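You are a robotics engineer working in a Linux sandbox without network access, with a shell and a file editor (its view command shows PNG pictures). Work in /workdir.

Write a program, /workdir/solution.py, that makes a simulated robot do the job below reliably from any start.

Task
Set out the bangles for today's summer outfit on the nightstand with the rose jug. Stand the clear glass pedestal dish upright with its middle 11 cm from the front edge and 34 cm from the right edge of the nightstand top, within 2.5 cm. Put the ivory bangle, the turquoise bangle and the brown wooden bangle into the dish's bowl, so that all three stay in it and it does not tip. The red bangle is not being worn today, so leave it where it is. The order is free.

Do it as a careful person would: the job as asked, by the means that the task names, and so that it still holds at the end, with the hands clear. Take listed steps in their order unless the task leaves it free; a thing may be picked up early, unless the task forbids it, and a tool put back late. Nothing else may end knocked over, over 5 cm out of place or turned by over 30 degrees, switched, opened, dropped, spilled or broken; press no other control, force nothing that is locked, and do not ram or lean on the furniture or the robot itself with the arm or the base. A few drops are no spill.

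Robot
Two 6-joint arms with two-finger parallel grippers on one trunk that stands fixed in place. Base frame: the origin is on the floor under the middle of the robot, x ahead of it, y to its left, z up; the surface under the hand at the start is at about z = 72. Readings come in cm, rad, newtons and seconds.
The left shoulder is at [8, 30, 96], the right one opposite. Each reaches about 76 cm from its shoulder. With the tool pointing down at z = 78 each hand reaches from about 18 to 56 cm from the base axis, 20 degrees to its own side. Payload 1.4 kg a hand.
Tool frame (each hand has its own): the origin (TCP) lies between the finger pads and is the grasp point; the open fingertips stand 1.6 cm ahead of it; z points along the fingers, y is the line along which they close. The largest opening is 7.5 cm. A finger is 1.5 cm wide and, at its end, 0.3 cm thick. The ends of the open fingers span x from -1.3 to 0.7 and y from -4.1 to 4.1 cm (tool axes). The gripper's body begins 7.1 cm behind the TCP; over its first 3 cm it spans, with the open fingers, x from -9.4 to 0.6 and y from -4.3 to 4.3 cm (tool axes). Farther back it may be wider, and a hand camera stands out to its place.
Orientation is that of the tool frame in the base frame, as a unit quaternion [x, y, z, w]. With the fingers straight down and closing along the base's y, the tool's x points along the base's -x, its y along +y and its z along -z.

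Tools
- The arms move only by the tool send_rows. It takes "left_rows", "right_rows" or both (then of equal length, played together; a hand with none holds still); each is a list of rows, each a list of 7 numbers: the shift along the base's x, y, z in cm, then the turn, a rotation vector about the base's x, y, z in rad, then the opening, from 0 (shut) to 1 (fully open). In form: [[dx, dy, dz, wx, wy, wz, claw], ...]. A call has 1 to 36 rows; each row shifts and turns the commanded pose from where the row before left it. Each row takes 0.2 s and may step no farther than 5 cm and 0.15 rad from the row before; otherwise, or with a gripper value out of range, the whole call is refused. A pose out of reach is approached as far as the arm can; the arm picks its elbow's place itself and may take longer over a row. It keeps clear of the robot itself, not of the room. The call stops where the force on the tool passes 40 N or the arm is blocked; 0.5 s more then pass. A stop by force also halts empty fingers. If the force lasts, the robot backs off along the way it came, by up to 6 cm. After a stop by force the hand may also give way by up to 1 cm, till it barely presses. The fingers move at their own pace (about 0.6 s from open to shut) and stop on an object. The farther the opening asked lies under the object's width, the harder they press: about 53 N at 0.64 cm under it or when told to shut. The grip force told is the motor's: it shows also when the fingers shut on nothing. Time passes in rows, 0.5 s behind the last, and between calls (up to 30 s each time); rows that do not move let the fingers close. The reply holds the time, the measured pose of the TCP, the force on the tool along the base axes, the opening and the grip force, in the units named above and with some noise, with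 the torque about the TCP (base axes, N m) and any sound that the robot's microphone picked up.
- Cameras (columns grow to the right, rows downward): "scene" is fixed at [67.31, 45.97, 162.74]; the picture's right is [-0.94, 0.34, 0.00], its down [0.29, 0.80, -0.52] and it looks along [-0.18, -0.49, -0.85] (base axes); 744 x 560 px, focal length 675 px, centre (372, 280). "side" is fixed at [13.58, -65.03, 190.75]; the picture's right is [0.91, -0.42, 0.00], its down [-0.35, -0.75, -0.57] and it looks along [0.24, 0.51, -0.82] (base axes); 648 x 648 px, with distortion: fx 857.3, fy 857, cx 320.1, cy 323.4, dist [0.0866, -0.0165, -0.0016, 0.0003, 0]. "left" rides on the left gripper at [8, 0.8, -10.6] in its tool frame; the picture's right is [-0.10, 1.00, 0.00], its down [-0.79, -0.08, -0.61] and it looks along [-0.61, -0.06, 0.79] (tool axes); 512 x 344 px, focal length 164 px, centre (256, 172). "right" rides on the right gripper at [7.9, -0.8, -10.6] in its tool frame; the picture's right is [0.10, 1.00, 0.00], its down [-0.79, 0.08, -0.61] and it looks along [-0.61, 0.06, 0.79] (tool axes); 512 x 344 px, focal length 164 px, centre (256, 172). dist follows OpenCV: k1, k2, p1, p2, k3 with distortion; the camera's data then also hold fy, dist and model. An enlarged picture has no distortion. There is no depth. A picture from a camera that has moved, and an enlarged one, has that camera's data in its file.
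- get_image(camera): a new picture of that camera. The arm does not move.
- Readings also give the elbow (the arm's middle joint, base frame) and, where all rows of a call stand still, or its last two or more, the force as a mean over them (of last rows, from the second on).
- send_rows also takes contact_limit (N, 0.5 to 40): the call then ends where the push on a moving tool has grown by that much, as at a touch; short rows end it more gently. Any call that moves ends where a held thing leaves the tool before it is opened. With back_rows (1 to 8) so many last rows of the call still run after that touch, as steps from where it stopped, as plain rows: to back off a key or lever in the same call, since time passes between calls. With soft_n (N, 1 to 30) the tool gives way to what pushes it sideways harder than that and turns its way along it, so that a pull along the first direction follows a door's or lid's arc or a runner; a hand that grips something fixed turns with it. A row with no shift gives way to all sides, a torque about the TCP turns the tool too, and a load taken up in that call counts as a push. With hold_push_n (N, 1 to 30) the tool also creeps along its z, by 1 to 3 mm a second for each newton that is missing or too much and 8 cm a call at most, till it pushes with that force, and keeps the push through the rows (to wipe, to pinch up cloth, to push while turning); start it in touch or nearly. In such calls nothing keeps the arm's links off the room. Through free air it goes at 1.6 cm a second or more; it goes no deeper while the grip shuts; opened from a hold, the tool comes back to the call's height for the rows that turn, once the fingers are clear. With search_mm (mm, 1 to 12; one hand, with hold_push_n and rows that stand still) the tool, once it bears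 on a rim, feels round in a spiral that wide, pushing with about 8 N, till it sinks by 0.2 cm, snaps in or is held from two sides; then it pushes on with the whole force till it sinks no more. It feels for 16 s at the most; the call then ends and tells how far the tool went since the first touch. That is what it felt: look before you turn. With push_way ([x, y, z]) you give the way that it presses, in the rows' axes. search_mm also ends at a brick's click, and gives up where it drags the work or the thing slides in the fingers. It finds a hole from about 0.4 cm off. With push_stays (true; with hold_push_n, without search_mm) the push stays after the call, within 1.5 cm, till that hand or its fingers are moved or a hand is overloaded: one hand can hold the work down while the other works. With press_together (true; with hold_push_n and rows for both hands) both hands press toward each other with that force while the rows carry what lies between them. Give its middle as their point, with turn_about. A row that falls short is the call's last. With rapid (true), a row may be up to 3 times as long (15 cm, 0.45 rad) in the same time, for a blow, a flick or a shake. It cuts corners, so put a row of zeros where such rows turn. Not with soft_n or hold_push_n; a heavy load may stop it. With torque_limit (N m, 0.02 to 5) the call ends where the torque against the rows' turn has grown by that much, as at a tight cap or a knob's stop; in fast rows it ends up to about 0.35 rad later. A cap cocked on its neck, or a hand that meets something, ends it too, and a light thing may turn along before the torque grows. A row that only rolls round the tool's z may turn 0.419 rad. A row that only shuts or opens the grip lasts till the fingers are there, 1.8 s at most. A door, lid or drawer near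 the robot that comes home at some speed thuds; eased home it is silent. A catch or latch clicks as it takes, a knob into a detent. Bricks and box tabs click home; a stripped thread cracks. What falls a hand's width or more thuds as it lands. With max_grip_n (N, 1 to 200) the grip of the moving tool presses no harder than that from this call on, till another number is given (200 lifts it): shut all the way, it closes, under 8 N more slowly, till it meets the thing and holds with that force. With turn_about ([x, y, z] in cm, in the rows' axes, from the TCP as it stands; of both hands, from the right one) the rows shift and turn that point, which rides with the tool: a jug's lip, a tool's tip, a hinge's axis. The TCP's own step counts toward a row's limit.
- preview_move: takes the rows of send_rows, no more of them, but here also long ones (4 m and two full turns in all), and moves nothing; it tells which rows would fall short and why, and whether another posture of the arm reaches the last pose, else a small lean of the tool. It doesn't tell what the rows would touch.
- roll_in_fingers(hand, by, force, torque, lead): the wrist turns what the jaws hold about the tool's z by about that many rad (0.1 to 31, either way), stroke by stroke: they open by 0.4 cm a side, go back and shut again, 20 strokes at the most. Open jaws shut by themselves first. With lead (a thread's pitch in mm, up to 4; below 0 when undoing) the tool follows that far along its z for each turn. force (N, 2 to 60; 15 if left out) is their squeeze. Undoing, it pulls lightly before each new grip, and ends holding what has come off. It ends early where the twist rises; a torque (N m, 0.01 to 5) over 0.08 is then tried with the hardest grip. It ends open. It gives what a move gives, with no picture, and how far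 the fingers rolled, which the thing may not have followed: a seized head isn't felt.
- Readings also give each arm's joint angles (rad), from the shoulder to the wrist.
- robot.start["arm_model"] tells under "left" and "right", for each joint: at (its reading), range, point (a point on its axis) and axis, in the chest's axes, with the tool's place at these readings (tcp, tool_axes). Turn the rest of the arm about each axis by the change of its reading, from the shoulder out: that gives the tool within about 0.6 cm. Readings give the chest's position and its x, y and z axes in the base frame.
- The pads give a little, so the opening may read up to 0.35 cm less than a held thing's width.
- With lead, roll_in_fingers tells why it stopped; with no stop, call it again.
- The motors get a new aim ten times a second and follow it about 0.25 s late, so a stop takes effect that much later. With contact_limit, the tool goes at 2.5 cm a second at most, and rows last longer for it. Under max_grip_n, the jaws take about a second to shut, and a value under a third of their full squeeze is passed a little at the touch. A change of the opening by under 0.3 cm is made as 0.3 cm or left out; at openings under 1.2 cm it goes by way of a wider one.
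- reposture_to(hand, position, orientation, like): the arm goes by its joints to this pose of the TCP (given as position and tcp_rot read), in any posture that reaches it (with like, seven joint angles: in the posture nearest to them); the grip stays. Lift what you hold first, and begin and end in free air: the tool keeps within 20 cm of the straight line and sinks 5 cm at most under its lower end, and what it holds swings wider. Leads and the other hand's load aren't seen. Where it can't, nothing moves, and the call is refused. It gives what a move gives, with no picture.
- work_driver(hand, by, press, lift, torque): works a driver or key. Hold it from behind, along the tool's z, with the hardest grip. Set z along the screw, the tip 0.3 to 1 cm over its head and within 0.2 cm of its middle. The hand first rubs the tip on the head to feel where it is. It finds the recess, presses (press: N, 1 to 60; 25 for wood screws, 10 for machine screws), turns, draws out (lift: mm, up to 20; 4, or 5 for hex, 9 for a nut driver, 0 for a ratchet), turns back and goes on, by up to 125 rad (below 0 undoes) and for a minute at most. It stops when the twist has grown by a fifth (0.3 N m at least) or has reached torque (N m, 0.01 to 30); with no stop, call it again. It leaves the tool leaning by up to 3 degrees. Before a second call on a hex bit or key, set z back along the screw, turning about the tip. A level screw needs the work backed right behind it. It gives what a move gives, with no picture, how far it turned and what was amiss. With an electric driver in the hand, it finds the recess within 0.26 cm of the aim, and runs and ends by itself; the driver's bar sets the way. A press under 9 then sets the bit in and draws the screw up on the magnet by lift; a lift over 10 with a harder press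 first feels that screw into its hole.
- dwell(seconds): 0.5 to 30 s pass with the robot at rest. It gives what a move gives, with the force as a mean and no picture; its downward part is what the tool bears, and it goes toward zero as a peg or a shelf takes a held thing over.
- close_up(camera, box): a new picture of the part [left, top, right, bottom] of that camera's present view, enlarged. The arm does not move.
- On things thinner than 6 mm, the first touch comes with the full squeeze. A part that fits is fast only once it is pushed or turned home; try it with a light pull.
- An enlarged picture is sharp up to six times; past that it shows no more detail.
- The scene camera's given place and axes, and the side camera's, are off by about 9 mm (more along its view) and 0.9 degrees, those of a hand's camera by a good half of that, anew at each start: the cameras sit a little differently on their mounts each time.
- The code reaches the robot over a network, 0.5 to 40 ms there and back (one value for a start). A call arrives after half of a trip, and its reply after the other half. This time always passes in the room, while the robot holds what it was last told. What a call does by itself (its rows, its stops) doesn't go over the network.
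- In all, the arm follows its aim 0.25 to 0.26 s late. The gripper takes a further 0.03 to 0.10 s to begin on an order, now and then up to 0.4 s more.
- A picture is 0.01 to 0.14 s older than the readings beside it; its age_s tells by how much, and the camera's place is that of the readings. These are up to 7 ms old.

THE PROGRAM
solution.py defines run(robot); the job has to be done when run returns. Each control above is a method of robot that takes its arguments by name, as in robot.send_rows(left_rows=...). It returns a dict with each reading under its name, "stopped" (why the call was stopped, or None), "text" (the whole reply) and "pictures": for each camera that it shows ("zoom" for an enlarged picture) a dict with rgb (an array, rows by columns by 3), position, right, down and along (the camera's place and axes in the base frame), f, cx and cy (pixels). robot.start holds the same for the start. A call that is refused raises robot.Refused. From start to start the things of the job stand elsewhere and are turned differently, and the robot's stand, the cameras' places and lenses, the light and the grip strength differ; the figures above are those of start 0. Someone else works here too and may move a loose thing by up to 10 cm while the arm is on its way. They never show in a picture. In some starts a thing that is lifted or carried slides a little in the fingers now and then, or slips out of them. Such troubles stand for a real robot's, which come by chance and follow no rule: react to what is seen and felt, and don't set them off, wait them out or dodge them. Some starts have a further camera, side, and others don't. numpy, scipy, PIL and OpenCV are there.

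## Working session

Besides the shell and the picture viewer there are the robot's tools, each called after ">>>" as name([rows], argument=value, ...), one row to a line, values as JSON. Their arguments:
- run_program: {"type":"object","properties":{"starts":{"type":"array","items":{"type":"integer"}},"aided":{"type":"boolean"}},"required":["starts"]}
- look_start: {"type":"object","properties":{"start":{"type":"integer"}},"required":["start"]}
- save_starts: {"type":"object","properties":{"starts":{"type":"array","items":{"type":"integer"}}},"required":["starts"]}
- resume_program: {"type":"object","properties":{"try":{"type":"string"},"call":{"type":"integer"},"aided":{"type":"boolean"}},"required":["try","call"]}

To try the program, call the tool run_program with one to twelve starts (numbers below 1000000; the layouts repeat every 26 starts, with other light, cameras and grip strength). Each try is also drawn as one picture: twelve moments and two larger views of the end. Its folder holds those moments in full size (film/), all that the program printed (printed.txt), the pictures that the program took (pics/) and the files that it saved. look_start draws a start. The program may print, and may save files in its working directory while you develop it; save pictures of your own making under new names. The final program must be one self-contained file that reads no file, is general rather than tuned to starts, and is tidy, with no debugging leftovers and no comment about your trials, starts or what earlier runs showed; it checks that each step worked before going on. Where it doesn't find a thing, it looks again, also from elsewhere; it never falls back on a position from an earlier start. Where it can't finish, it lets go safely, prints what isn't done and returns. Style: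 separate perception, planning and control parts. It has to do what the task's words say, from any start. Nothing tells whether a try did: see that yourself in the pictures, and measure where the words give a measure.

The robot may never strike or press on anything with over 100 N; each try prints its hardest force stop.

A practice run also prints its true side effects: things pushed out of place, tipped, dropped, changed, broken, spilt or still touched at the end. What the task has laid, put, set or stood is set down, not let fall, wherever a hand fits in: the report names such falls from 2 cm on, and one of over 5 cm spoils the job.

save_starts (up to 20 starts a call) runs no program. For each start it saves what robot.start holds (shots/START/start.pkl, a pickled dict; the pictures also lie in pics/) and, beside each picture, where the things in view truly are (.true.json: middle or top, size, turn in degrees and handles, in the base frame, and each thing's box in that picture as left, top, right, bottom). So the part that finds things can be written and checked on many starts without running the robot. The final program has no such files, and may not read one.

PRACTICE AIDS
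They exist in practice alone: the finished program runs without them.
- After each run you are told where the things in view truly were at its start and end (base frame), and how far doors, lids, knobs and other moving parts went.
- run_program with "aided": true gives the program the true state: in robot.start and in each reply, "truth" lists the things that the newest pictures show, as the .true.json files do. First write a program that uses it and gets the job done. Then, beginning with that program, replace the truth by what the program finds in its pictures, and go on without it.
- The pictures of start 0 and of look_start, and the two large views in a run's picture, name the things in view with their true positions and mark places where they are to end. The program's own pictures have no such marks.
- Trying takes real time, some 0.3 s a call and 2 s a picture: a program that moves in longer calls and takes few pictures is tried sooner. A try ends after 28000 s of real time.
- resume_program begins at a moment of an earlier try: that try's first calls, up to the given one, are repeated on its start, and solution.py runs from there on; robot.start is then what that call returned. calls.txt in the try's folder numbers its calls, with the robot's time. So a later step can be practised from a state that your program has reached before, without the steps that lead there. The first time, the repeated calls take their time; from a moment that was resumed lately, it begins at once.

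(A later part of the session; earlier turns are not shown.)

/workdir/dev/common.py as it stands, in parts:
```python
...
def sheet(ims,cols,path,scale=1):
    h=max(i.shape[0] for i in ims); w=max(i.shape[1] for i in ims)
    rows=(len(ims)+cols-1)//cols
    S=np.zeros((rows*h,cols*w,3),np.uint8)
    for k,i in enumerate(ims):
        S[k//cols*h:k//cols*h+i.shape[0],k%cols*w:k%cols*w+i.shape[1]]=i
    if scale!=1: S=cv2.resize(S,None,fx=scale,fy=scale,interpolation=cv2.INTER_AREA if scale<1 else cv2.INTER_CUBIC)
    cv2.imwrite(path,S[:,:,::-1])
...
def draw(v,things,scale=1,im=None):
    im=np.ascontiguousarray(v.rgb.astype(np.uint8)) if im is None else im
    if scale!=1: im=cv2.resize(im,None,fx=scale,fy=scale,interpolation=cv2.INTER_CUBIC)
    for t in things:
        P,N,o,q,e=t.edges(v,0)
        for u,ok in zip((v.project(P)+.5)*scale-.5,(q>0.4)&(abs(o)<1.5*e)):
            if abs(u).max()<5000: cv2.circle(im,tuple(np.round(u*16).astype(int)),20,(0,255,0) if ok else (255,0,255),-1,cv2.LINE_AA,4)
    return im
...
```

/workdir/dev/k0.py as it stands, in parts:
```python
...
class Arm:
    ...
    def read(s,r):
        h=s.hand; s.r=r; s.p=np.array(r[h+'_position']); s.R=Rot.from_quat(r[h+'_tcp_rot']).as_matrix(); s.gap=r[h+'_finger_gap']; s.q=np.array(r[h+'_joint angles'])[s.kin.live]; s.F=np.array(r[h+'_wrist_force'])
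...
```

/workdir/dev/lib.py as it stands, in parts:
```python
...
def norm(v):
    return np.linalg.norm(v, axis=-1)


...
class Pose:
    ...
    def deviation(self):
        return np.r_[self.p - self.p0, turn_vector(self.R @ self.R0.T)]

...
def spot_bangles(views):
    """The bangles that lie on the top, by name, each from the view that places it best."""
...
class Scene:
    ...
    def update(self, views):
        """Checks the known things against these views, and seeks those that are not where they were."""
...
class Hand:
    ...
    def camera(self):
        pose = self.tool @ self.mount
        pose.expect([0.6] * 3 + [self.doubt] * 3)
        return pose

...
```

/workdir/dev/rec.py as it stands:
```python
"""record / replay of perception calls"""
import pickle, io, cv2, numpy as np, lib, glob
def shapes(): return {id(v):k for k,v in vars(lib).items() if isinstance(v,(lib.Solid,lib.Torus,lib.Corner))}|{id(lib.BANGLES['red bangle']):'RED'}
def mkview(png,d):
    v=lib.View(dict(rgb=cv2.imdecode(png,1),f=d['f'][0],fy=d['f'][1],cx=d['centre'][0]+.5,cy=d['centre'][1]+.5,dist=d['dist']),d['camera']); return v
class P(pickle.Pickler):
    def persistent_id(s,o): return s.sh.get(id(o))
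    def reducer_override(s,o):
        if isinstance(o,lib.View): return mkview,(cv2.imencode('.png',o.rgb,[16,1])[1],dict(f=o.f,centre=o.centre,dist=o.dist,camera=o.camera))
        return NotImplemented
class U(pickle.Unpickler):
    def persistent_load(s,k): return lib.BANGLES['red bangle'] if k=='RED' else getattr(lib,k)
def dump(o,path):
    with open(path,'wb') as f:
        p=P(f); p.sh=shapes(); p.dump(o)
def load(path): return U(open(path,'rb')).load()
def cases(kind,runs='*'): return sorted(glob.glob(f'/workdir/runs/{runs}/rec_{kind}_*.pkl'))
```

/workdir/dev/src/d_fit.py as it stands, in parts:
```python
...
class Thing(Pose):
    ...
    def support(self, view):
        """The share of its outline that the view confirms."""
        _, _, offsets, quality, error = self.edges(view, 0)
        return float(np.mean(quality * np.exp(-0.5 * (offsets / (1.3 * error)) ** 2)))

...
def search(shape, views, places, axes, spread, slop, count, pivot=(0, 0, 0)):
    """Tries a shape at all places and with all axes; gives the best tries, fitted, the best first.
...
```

View /workdir/runs/013_start15/film.png

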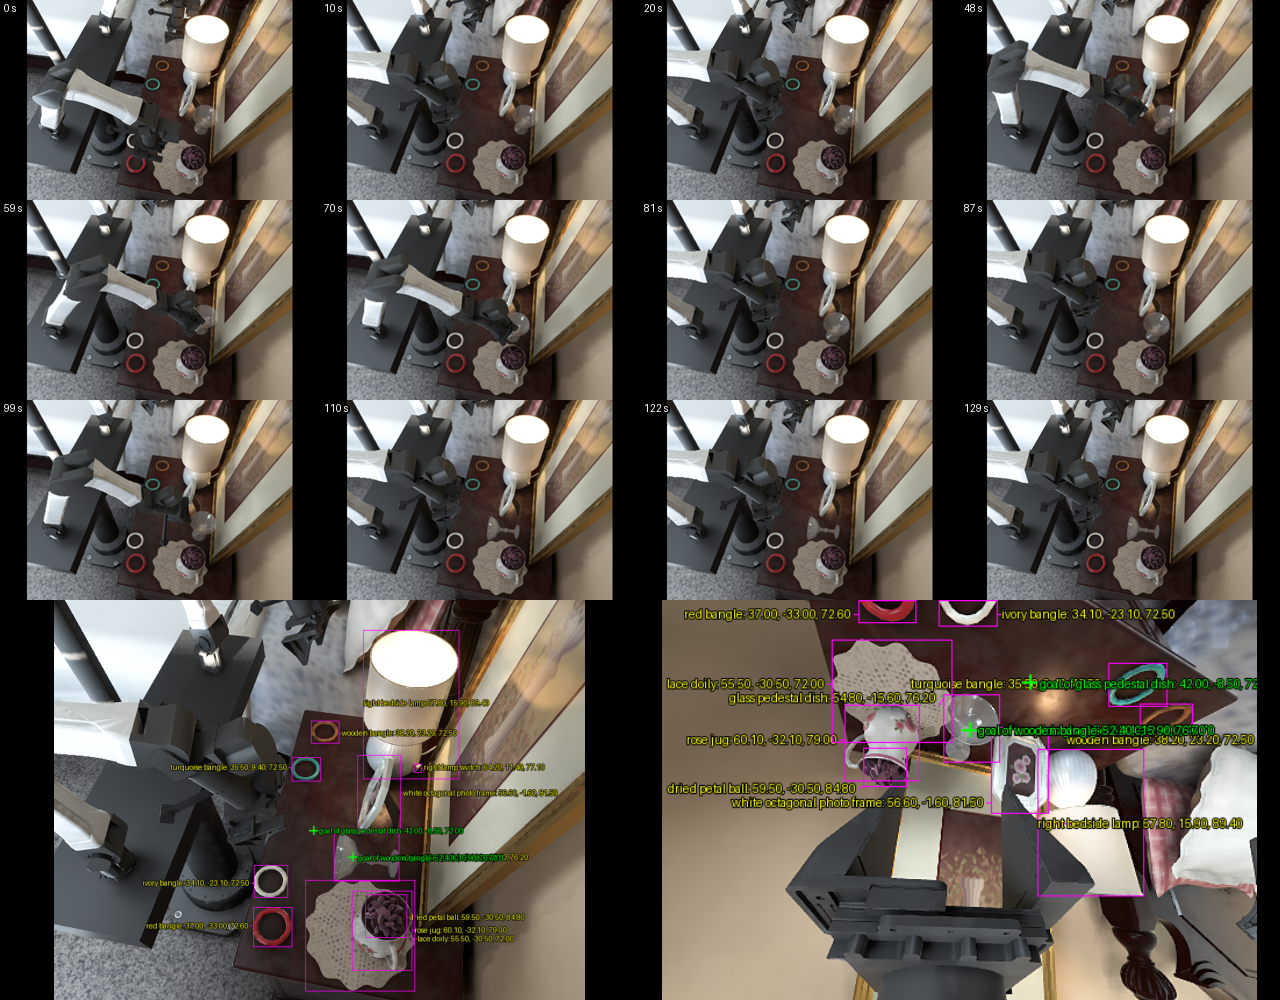

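```bash
cd /workdir && cat runs/013_start15/log.txt | cut -c1-220 | grep -v "  way" | awk -F'[][ ]' '$2>=74' | head -22; awk '$1>=83 && $1<=100' runs/013_start15/moves.txt | cut -c1-190; grep -h -i "sound\|heard\|thud" runs/013_*/texts.txt | sort | uniq -c | head; sed -n 1,22p runs/013_start15/texts.txt | cut -c1-150 | cut -d: -f1 | tr '\n' ';'; python - <<'E'
import cv2,glob,numpy as np
im=cv2.imread('/workdir/runs/013_start15/sheet.jpg'); im2=cv2.imread('/workdir/runs/013_start19/sheet.jpg')
cv2.imwrite('/workdir/view/a.jpg',np.vstack([im[:258,768:],np.hstack([im[258:516,:768],im2[:258,:768]])]))
E
```

```text
[74 92s]   locate tool [ 48.57 -18.9   91.03] err [-0.06  0.02 -0.03] [-0.1  0.8 -0.5] gap 3.6
[75 92s] track dish True [ 59.68 -15.96  72.02] 0.74 cam [0.05 0.05 0.09] [-0.5  0.5  0.4] TRUE [59.6, -15.8, 78.4] 0
[80 97s]   locate tool [ 52.18 -17.03  87.38] err [ 0.03 -0.16 -0.02] [-0.3  1.  -0.7] gap 3.6
[81 97s] track dish True [ 59.62 -16.03  72.02] 0.68 cam [-0.03 -0.19  0.06] [-0.1  0.2 -0.4] TRUE [59.6, -15.8, 78.4] 0
[88 104s] Trouble: the right hand does not get to its place
[89 106s] Trouble: the right hand does not get to its place
[99 114s] update 4 views; woode[38.5 23.1]0.74 red b[ 37.  -33.1]0.81 turqu[35.7  9.3]0.82 ivory[ 34.1 -23.2]0.86 night[ 31.  -42.6]0.58 photo[52.1 -1.5]0.73 jug[ 59.5 -30.7]0.56 lamp[57.9 15.8]0.58 bowl [] missing ['dis
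[105 122s] update 6 views; woode[38.5 23.1]0.77 red b[ 37.  -33.1]0.84 turqu[35.7  9.3]0.82 ivory[ 34.2 -23.2]0.90 night[ 31.  -42.6]0.58 photo[52.1 -1.5]0.80 jug[ 59.5 -30.7]0.60 lamp[57.9 15.8]0.58 bowl [] missing ['di
[111 129s] update 8 views; woode[38.5 23.1]0.77 red b[ 37.  -33.1]0.88 turqu[35.7  9.3]0.91 ivory[ 34.1 -23.2]0.92 night[ 31.  -42.6]0.67 photo[52.1 -1.5]0.80 jug[ 59.5 -30.7]0.60 lamp[57.9 15.8]0.58 bowl [] missing ['di
[111 129s] Not done: the dish was not found; the ivory bangle is not in the bowl; the turquoise bangle is not in the bowl; the wooden bangle is not in the bowl
[111 129s] real 210 cpu 35 MB 267
83 99.5 r n=2 cmd [-0.31  0.17 -0.98] [-0.2  1.4  0.2] got [ 0.45  0.25 -0.03] at [ 55.44 -14.92  85.21] F [-2.6 -1.9  4.5] gap 3.61 ([62.8, -14.6, 78.4], 0)
84 100.5 r n=2 cmd [-0.76 -0.08 -0.95] [-0.4  2.   0. ] got [ 0.03  0.05 -0.07] at [ 55.47 -14.87  85.14] F [-7.7 -3.4  6.7] gap 3.61 ([62.9, -14.5, 78.4], 0)
85 101.5 r n=2 cmd [-0.79 -0.13 -0.88] [-0.4  2.1  0.2] got [-0.02  0.01 -0.02] at [ 55.45 -14.86  85.12] F [-3.1 -1.7  8.4] gap 3.61 ([62.9, -14.5, 78.4], 0)
86 102.4 r n=2 cmd [-0.77 -0.14 -0.86] [-0.3  2.   0.1] got [-0.04  0.01 -0.06] at [ 55.41 -14.85  85.06] F [-1.1 -1.6  9.8] gap 3.63 ([62.9, -14.5, 78.4], 0)
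87 103.4 r n=2 cmd [-0.73 -0.15 -0.8 ] [-0.2  2.   0.2] got [ 0.   -0.01 -0.06] at [ 55.41 -14.86  85.  ] F [-6.3 -1.7 12.1] gap 3.63 ([62.9, -14.5, 78.4], 0)
88 104.3 r n=2 cmd [-0.73 -0.14 -0.74] [-0.   2.  -0.1] got [-0.02  0.01 -0.02] at [ 55.39 -14.85  84.98] F [-3.8 -2.4 12.6] gap 3.63 ([62.9, -14.5, 78.4], 0)
89 106.5 r n=8 cmd [-3.62 -2.3   4.19] [0. 0. 0.] got [-8.44 -2.78 -2.65] at [ 46.95 -17.63  82.33] F [ 3.8  1.2 -1.9] gap 3.6 ([54.8, -15.6, 76.2], 80)
90 109.0 r n=9 cmd [-11.93  -5.16  17.71] [ 17.1  14.3 -58.8] got [-12.26  -5.1   17.5 ] at [ 34.69 -22.73  99.83] F [-0.3  0.4 -2.9] gap 3.6 ([54.8, -15.6, 76.2], 80)
91 110.3 r n=1 cmd [0. 0. 0.] [0. 0. 0.] got [-0.03 -0.01  0.  ] at [ 34.66 -22.74  99.83] F [ 0.3  0.8 -2.4] gap 7.5 ([54.8, -15.6, 76.2], 80)
92 111.1 r n=1 cmd [0. 0. 0.] [0. 0. 0.] got [0.01 0.   0.01] at [ 34.67 -22.74  99.84] F [-0.7 -1.1 -1.1] gap 7.5 ([54.8, -15.6, 76.2], 80)
93 113.0 l n=6 cmd [  2.93 -12.06   0.08] [-0.4 -0.3 -0.1] got [  2.68 -12.16   0.09] at [ 34.47  22.79 100.3 ] F [-1.7  2.5 -2.9] gap 7.5 ([54.8, -15.6, 76.2], 80)
94 113.8 l n=1 cmd [0. 0. 0.] [0. 0. 0.] got [ 0.   -0.01  0.  ] at [ 34.47  22.78 100.3 ] F [-3.3  2.  -1.5] gap 7.5 ([54.8, -15.6, 76.2], 80)
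95 114.5 l n=1 cmd [0. 0. 0.] [0. 0. 0.] got [0. 0. 0.] at [ 34.47  22.78 100.3 ] F [-2.7  1.9 -2.4] gap 7.5 ([54.8, -15.6, 76.2], 80)
100 117.6 l n=4 cmd [ -0.77 -10.89   3.95] [ 1.2  6.9 14.8] got [ -0.5  -10.86   4.16] at [ 33.97  11.92 104.46] F [-4.7  4.7 -4.6] gap 7.5 ([54.8, -15.6, 76.2], 80)
1 clock;left_position;left_tcp_rot;left_wrist_force;left_ft_torque;left_finger_gap;left_grip_force;left_joint angles;left_elbow;right_position;right_tcp_rot;right_wrist_force;right_ft_torque;right_finger_gap;right_grip_force;right_joint angles;right_elbow;left joints allow a turn about the tool's z of;chest position;chest axes;2 clock;left_position;Traceback (most recent call last):
  File "<stdin>", line 3, in <module>
    return _nx.concatenate(arrs, 1, dtype=dtype, casting=casting)
           ~~~~~~~~~~~~~~~^^^^^^^^^^^^^^^^^^^^^^^^^^^^^^^^^^^^^^^
ValueError: all the input array dimensions except for the concatenation axis must match exactly, but along dimension 0, the array at index 0 has size 0 and the array at index 1 has size 258
```

View /workdir/view/a.jpg

```text
The path /workdir/view/a.jpg does not exist. Please provide a valid path.
```

```bash
cd /workdir && awk '$1>=76 && $1<=83' runs/013_start15/moves.txt | cut -c1-190; grep -A18 "^8[29] clock" runs/013_start15/texts.txt | grep "right_\(pos\|tcp\|joint\)"; grep -v "^[0-9]* *clock\|^left_\|^right_\|^chest" runs/013_*/texts.txt | cut -d: -f2- | sed 's/[-0-9.]\+/N/g' | sort | uniq -c | sort -rn | head; python - <<'E'
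import cv2,glob,numpy as np
im=cv2.imread('/workdir/runs/013_start15/sheet.jpg'); im2=cv2.imread('/workdir/runs/013_start19/sheet.jpg')
cv2.imwrite('/workdir/view/a.jpg',np.hstack([im[:258,1152:],im2[:258,:384]]))
E
```

```text
76 94.4 r n=6 cmd [ 3.41  2.03 -3.65] [ 0.4 -0.9 -0.4] got [ 3.55  1.74 -3.49] at [ 52.18 -17.18  87.57] F [-5.3 -2.   1.5] gap 3.6 ([59.6, -15.8, 78.4], 0)
77 95.1 r n=1 cmd [-0.14  0.29 -0.16] [ 0.3  0.2 -0.6] got [0.09 0.41 0.17] at [ 52.27 -16.77  87.74] F [-2.8 -1.5  1.8] gap 3.6 ([59.6, -15.8, 78.4], 0)
78 95.9 r n=1 cmd [-0.23 -0.12 -0.33] [-0.3  0.6  0.1] got [ 0.05  0.02 -0.01] at [ 52.32 -16.75  87.73] F [1.6 0.6 2.2] gap 3.6 ([59.6, -15.8, 78.4], 0)
79 96.6 r n=1 cmd [-0.28 -0.14 -0.32] [-0.3  0.8  0.2] got [-0.17 -0.12 -0.33] at [ 52.15 -16.87  87.4 ] F [-1.4 -0.7  2. ] gap 3.6 ([59.6, -15.8, 78.4], 0)
82 98.5 r n=5 cmd [ 2.53  1.87 -3.14] [ 0.  -0.1  0.6] got [ 2.84  1.7  -2.16] at [ 54.99 -15.17  85.24] F [-4.  -0.8  5.4] gap 3.61 ([62.3, -14.7, 78.4], 0)
83 99.5 r n=2 cmd [-0.31  0.17 -0.98] [-0.2  1.4  0.2] got [ 0.45  0.25 -0.03] at [ 55.44 -14.92  85.21] F [-2.6 -1.9  4.5] gap 3.61 ([62.8, -14.6, 78.4], 0)
right_position: [54.99, -15.17, 85.24]
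right_tcp_rot: [-0.596, 0.693, -0.061, 0.401]
right_joint angles: [0.305, 0.511, 0.0, 1.958, -0.147, 1.382, -1.033]
right_position: [46.95, -17.63, 82.33]
right_tcp_rot: [-0.615, 0.727, -0.001, 0.306]
right_joint angles: [0.29, 0.391, 0.0, 2.129, 0.04, 1.339, -1.044]
   1014 right joints allow a turn about the tool's z of: [N, N]
    643 left joints allow a turn about the tool's z of: [N, N]
      2 stopped in row N (right hand): the held thing left the tool; the commanded pose is now the measured one
```

View /workdir/view/a.jpg

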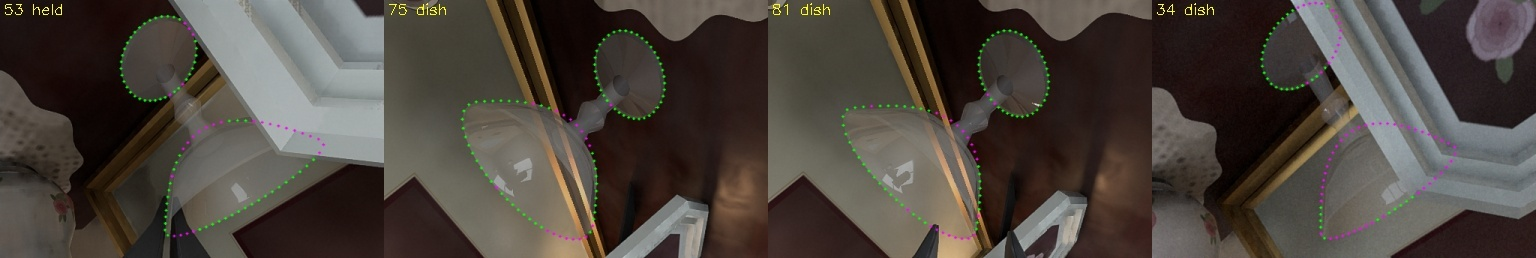

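```bash
cd /workdir && cat > dev/jumps.py <<'E'
import sys,re,glob,numpy as np
for f in sorted(glob.glob(f'/workdir/runs/{sys.argv[1]}/moves.txt')):
    L=open(f).read().split('\n')[:-1]; last=None
    for i,l in enumerate(L):
        m=re.search(r'gap ([\d.]+) \(\[(.*)\], (\d+)\)',l)
        if not m: last=None; continue
        p=np.array(eval(m[2])); gap=float(m[1])
        if last is not None and gap>2 and last[1]>2 and 1<np.linalg.norm(p-last[0])<11 and abs(p[2]-last[0][2])<1:
            print(f.split('/')[-2],'moved',(p-last[0]).round(1)); print('\n'.join('   '+re.sub(r'\] \[.*?\] got','] got',x) for x in L[i-1:i+2]))
        last=(p,gap)
E
python dev/jumps.py '013*' | cut -c1-170; grep -v "  locate\|  way" runs/013_start23/log.txt | cut -c1-200 | sed -n 4,26p
```

```text
013_start15 moved [2.7 1.1 0. ]
   79 96.6 r n=1 cmd [-0.28 -0.14 -0.32] got [-0.17 -0.12 -0.33] at [ 52.15 -16.87  87.4 ] F [-1.4 -0.7  2. ] gap 3.6 ([59.6, -15.8, 78.4], 0)
   82 98.5 r n=5 cmd [ 2.53  1.87 -3.14] got [ 2.84  1.7  -2.16] at [ 54.99 -15.17  85.24] F [-4.  -0.8  5.4] gap 3.61 ([62.3, -14.7, 78.4], 0)
   83 99.5 r n=2 cmd [-0.31  0.17 -0.98] got [ 0.45  0.25 -0.03] at [ 55.44 -14.92  85.21] F [-2.6 -1.9  4.5] gap 3.61 ([62.8, -14.6, 78.4], 0)
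013_start21 moved [-0.6  3.   0. ]
   31 46.4 r n=1 cmd [-0.23 -0.09 -0.3 ] got [-0.14  0.01 -0.27] at [ 57.17 -14.58  91.38] F [1.5 0.4 1.3] gap 3.59 ([68.0, -11.5, 78.4], 0)
   34 48.4 r n=6 cmd [ 3.8   0.42 -3.45] got [ 3.25  0.51 -3.86] at [ 60.42 -14.07  87.52] F [-8.1 -2.3 -0.7] gap 3.59 ([67.4, -8.5, 78.4], 0)
   35 49.1 r n=1 cmd [ 0.55 -0.09  0.41] got [ 0.63 -0.18  0.51] at [ 61.05 -14.25  88.03] F [-6.2 -0.9 -0.1] gap 3.59 ([67.4, -8.5, 78.4], 0)
013_start23 moved [-1.2  2.8  0. ]
   88 99.3 r n=1 cmd [-0.23 -0.07 -0.2 ] got [-0.1   0.02 -0.15] at [56.19 -8.49 89.19] F [-3.7 -3.1  0.7] gap 3.57 ([68.0, -6.5, 78.4], 0)
   91 101.4 r n=6 cmd [ 4.68 -0.55 -3.12] got [ 4.34 -0.34 -3.29] at [60.53 -8.83 85.9 ] F [-6.5 -2.3  0.2] gap 3.57 ([66.8, -3.7, 78.4], 0)
   92 102.1 r n=1 cmd [ 0.34 -0.21  0.17] got [ 0.44 -0.13  0.39] at [60.97 -8.96 86.29] F [-5.2 -1.7  1. ] gap 3.57 ([66.8, -3.7, 78.4], 0)
[25 19s] PLAN turquoise bangle left 0.3 0.0 -1.0 9.6
[32 45s] track turquoise bangle True [42.33  5.51 72.55] 0.71 cam [ 0.99 -0.36  1.02] [ 0.3  2.3 -0.1] TRUE [42.6, 8.9, 72.5] 0
[36 48s] track turquoise bangle True [42.39  5.59 72.56] 0.50 cam [0.06 0.22 0.41] [ 0.   2.1 -1.6] TRUE [42.6, 8.9, 72.5] 0
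[50 59s] lower 0.60 tool [40.09  3.16 74.29] err [ 0.01 -2.79  0.5 ] [-0.8  5.  -4.8] gap 3.59 off [0.01 0.05 0.6 ] TRUE [42.6, 8.9, 72.5] 0
[59 68s] held 0.56 [-0.8   4.17  2.75] d [-0.87 -0.17  1.23] lean 9.8 TRUE [42.0, 7.8, 74.9] 0
[59 68s] pinched tool [39.57  2.17 76.77] err [ 0.01 -2.79  0.5 ] [-0.8  5.  -4.8] gap 1.03 TRUE [42.0, 7.8, 74.9] 0
[67 75s] lower 0.41 tool [37.84  6.4  74.35] err [ 0.01 -2.79  0.5 ] [-0.8  5.  -4.8] gap 1.03 off [-0.13  0.04  0.41] TRUE [40.1, 12.3, 73.2] 10
[67 75s] before let go [41.51  9.39 72.57] tilt 0.5 TRUE [40.1, 12.3, 73.2] 10
[69 77s] let go tool [38.3   7.23 74.65] err [ 0.01 -2.79  0.5 ] [-0.8  5.  -4.8] gap 3.59 TRUE [40.2, 12.5, 72.5] 0 TRUE [68.0, -6.5, 78.4] 0
[82 88s] update 4 views; woode[45.6 25.8]0.72 red b[ 41.7 -27.2]0.78 turqu[40.  13.1]0.79 ivory[ 40.1 -14.3]0.87 night[ 35.7 -36.7]0.75 photo[56.7  4.5]0.60 jug[ 64.3 -24.7]0.49 lamp[62.5 21.6]0.57 di
[82 88s] PLAN dish right 0.6 0.85 1.0 8.7
[90 99s] track dish True [67.79 -5.72 71.87] 0.41 cam [-0.26 -0.25  0.03] [ 0.4 -0.1  0. ] TRUE [68.0, -6.5, 78.4] 0
[95 103s] track dish False [67.79 -5.72 71.87] 0.07 cam [-0.5   0.03 -0.17] [ 0.1 -1.   0.6] TRUE [66.8, -3.7, 78.4] 0
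[95 103s] Trouble: the dish is not where it was
[107 114s] update 4 views; woode[45.6 25.9]0.72 red b[ 41.7 -27.2]0.76 turqu[40.  13.2]0.79 ivory[ 40.1 -14.2]0.88 night[ 35.7 -36.7]0.75 photo[56.7  4.5]0.64 jug[ 64.3 -24.7]0.50 lamp[62.5 21.6]0.54 
[107 114s] PLAN dish right 0.8 0.6 1.0 4.9
[115 125s] track dish True [66.55 -2.9  71.93] 0.55 cam [-0.2  -0.21 -0.15] [-0.  -0.1 -0.2] TRUE [66.8, -3.7, 78.4] 0
[119 128s] track dish True [66.5  -3.1  71.94] 0.55 cam [ 0.03 -0.52 -0.02] [-0.   0.   0.7] TRUE [66.8, -3.7, 78.4] 0
[122 130s] track dish True [66.14 -3.1  71.94] 0.51 cam [-0.32 -0.21  0.03] [-0.1  0.1  1. ] TRUE [66.8, -3.7, 78.4] 0
[131 140s] held 0.45 [ 6.73 -2.14 10.99] d [ 0.14  0.16 -0.06] lean 2.1 TRUE [66.2, -3.7, 79.6] 1
[131 140s] pinched tool [63.49 -7.47 85.38] err [-0.66  0.36  0.22] [ 0.1 -1.3  0.7] gap 0.47 TRUE [66.2, -3.7, 79.6] 1
[135 143s] held 0.65 [ 6.78 -2.1  10.92] d [ 0.05  0.04 -0.07] lean 0.8 TRUE [67.0, -7.6, 80.0] 1
[139 149s] held 0.66 [ 6.76 -2.06 10.9 ] d [-0.02  0.05 -0.02] lean 0.1 TRUE [54.7, -13.5, 79.4] 2
```

```bash
cd /workdir && grep -v "  locate\|  way" runs/013_start5/log.txt | cut -c1-170 | grep "PLAN\|held\|let go\|lower\|pinched" | head -32; head -3 runs/013_start23/log.txt | cut -c1-300; python - <<'E'
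import sys; sys.path.insert(0,'dev')
import rec,lib,numpy as np
from common import *
c=rec.load(rec.cases('update','013_start23')[0]); S,views=c['args']
for i,v in enumerate(views):
    r=lib.spot_bangles([v]); print(i,v.size,{k[:4]:t.p[:2].round(1) for k,t in r.items()})
S.update(views)
for v in views: print(v.camera.deviation()[:3],np.degrees(v.camera.deviation()[3:]),[round(t.support(v),2) for t in S.things.values()])
print(list(S.things))
sheet([cv2.resize(draw(v,S.things.values()),(512,int(512*v.size[1]/v.size[0]))) for v in views],4,'view/a.jpg')
E
```

```text
[25 19s] PLAN dish right 0.6 0.6 1.0 3.3
[55 66s] held 0.57 [ 6.65 -1.78 11.  ] d [ 0.07  0.57 -0.11] lean 3.2 TRUE [67.7, -11.4, 79.7] 3
[55 66s] pinched tool [ 63.92 -14.82  85.41] err [-0.26 -0.05 -0.41] [-1.   0.8  0.3] gap 0.43 TRUE [67.7, -11.4, 79.7] 3
[60 71s] held 0.62 [ 7.53 -2.22 11.19] d [ 0.88 -0.44  0.19] lean 5.3 TRUE [63.3, -16.5, 79.2] 3
[63 75s] held 0.62 [ 7.52 -2.19 11.25] d [-0.02  0.03  0.07] lean 0.9 TRUE [53.5, -17.6, 78.5] 2
[66 79s] held 0.61 [ 7.5  -2.22 11.33] d [-0.01 -0.03  0.08] lean 1.0 TRUE [46.8, -8.7, 78.6] 3
[82 92s] lower 0.67 tool [ 44.27 -12.94  84.82] err [ 0.15 -0.44 -0.24] [-1.   1.2 -0.4] gap 0.38 off [0.23 0.14 0.67] TRUE [47.5, -8.0, 78.6] 4
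[82 92s] before let go [48.1  -8.   72.55] tilt 5.0 TRUE [47.5, -8.0, 78.6] 4
[84 94s] let go tool [ 44.27 -12.91  84.87] err [ 0.15 -0.44 -0.24] [-1.   1.2 -0.4] gap 3.58 TRUE [48.0, -7.9, 78.4] 0 TRUE [48.0, -7.9, 78.4] 0
[97 105s] PLAN dish left 1.0 0.6 -1.0 0.8
[125 132s] held 0.64 [ 6.56  2.17 10.9 ] d [ 0.05 -0.17 -0.18] lean 1.0 TRUE [47.9, -7.8, 79.9] 2
[125 132s] pinched tool [48.08 -3.07 85.6 ] err [ 0.22  0.49 -0.66] [-0.1  3.5  1.8] gap 0.41 TRUE [47.9, -7.8, 79.9] 2
[130 134s] held 0.64 [ 6.58  2.17 10.8 ] d [ 0.02 -0.01 -0.1 ] lean 0.5 TRUE [47.7, -8.2, 79.6] 1
[133 136s] held 0.62 [ 6.59  2.18 10.79] d [ 0.01  0.01 -0.01] lean 0.3 TRUE [47.1, -8.3, 79.0] 1
[137 138s] held 0.62 [ 6.59  2.18 10.79] d [0. 0. 0.] lean 0.1 TRUE [46.8, -8.6, 78.8] 2
[153 150s] lower 0.58 tool [47.37 -4.05 83.94] err [ 0.28  0.5  -0.76] [0.2 4.1 2. ] gap 0.41 off [ 0.19 -0.1   0.58] TRUE [47.2, -8.9, 78.7] 5
[153 150s] before let go [47.65 -9.38 72.27] tilt 4.0 TRUE [47.2, -8.9, 78.7] 5
[155 151s] let go tool [47.34 -4.14 83.88] err [ 0.28  0.5  -0.76] [0.2 4.1 2. ] gap 3.61 TRUE [47.6, -9.2, 78.4] 0 TRUE [47.6, -9.2, 78.4] 0
[167 162s] PLAN ivory bangle right 0.3 0.0 -1.0 11.0
[188 182s] lower -0.01 tool [ 42.08 -23.49  73.73] err [ 0.01 -0.15  0.  ] [-1.5  1.   0.1] gap 3.58 off [ 0.09  0.03 -0.01] TRUE [41.6, -20.0, 72.5] 0
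[193 188s] held 0.69 [-0.    3.33  1.22] d [-0.07 -0.05  0.05] lean 0.2 TRUE [41.5, -20.1, 74.8] 0
[193 188s] pinched tool [ 42.03 -23.52  76.08] err [ 0.01 -0.15  0.  ] [-1.5  1.   0.1] gap 1.02 TRUE [41.5, -20.1, 74.8] 0
[198 191s] held 0.62 [-0.02  3.33  1.24] d [-0.01 -0.    0.03] lean 0.4 TRUE [43.9, -19.5, 88.1] 1
[202 194s] held 0.61 [-0.03  3.35  1.27] d [-0.01  0.02  0.03] lean 0.1 TRUE [47.5, -9.3, 87.4] 1
[208 197s] held 0.63 [-0.04  3.36  1.3 ] d [-0.01  0.01  0.03] lean 0.2 TRUE [47.5, -9.3, 85.5] 0
[210 200s] before let go [47.33 -9.08 84.37] tilt 0.1 TRUE [47.3, -9.0, 84.4] 0
[212 201s] let go tool [ 48.44 -12.29  85.6 ] err [ 0.05 -0.36 -0.16] [-1.9  0.5 -0.2] gap 1.82 TRUE [47.5, -9.1, 83.1] 4 TRUE [47.6, -9.1, 78.4] 0
[228 214s] PLAN turquoise bangle right 0.3 0.0 1.0 11.4
[255 240s] lower -0.00 tool [43.87  7.32 73.67] err [ 0.11 -0.45 -0.32] [-2.1 -0.3  0.2] gap 3.6 off [ 0.04  0.02 -0.  ] TRUE [46.4, 5.3, 72.5] 0
[261 246s] held 0.70 [-0.01 -3.32  1.18] d [-0.03  0.02  0.  ] lean 0.5 TRUE [46.4, 5.4, 75.0] 1
[261 246s] pinched tool [44.01  7.5  76.3 ] err [ 0.11 -0.45 -0.32] [-2.1 -0.3  0.2] gap 1.03 TRUE [46.4, 5.4, 75.0] 1
[265 249s] held 0.62 [-0.01 -3.29  1.2 ] d [-0.    0.02  0.02] lean 0.9 TRUE [45.0, 2.1, 87.8] 1
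[8 7s] mount [-0.32 -0.1  -0.59] 0.7
[17 15s] mount [ 0.12 -0.1  -0.77] 0.73
[25 19s] update 9 views; woode[45.  21.6]0.42 red b[ 41.7 -27.2]0.84 turqu[42.2  5.2]0.77 ivory[ 40.1 -14.2]0.89 night[ 35.7 -36.7]0.75 photo[56.7  4.5]0.60 jug[ 64.3 -24.7]0.50 lamp[62.5 21.6]0.57 dish[67.7 -5.7]0.68 bowl [] missing [] dish_err 21.31
0 [744 560] {'turq': array([42.4, 12.4]), 'wood': array([45.6, 29. ]), 'red ': array([ 42.4, -25.9])}
1 [648 648] {'wood': array([46. , 24.1]), 'red ': array([ 42.4, -29.5]), 'ivor': array([ 39.7, -16.9])}
2 [512 344] {'ivor': array([ 43.8, -12.4]), 'wood': array([45.6, 25.9]), 'turq': array([43.3,  9.7])}
3 [512 344] {'turq': array([41.5,  8.8]), 'ivor': array([ 39.7, -15.1]), 'red ': array([ 41.1, -27.7])}
4 [512 344] {'ivor': array([ 39.3, -15.1]), 'red ': array([ 41.1, -28.1])}
5 [744 560] {'turq': array([42.4, 12.4]), 'wood': array([45.6, 29. ]), 'ivor': array([ 40.6, -12.4]), 'red ': array([ 42. , -25.9])}
6 [648 648] {'red ': array([ 42.4, -29.5]), 'wood': array([45.6, 24.1]), 'ivor': array([ 39.7, -16.9]), 'turq': array([42.4,  7.9])}
7 [512 344] {'wood': array([45.6, 25. ]), 'red ': array([ 44.7, -29.5]), 'ivor': array([ 42.9, -16.4]), 'turq': array([43.3,  8.3])}
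8 [512 344] {'wood': array([44.2, 24.1]), 'turq': array([41.1,  8.3]), 'ivor': array([ 39.3, -15.1]), 'red ': array([ 41.1, -28.1])}
[ 0.08  0.85 -0.72] [-1.27  0.66  0.16] [0.03, 0.45, 0.02, 0.3, 0.62, 0.58, 0.47, 0.57, 0.68]
[-0.08  0.6  -0.98] [0.44 0.27 0.28] [0.08, 0.73, 0.01, 0.83, 0.61, 0.17, 0.49, 0.52, 0.15]
[ 0.96 -2.06 -0.25] [-3.43  2.35 -2.85] [0.47, 0.06, 0.73, 0.08, 0.31, 0.16, 0.17, 0.06, 0.06]
[-0.69  0.98  0.69] [-0.82 -1.82 -0.64] [0.01, 0.82, 0.03, 0.84, 0.74, 0.62, 0.2, 0.25, 0.08]
[-0.32  0.74  0.08] [ 0.42 -0.97 -0.86] [0.0, 0.85, 0.02, 0.91, 0.63, 0.38, 0.43, 0.15, 0.2]
[ 0.08  0.85 -0.72] [-1.27  0.66  0.16] [0.01, 0.6, 0.01, 0.76, 0.7, 0.59, 0.47, 0.57, 0.68]
[-0.08  0.6  -0.98] [0.44 0.27 0.28] [0.02, 0.73, 0.04, 0.83, 0.76, 0.17, 0.51, 0.51, 0.16]
[ 0.09 -1.72 -0.22] [-0.98  0.56 -3.15] [0.37, 0.17, 0.81, 0.03, 0.33, 0.13, 0.02, 0.08, 0.07]
[-0.26  0.92  0.16] [ 0.39 -1.08 -0.69] [0.08, 0.78, 0.07, 0.86, 0.73, 0.56, 0.47, 0.51, 0.45]
['wooden bangle', 'red bangle', 'turquoise bangle', 'ivory bangle', 'nightstand', 'photo frame', 'jug', 'lamp', 'dish']
```

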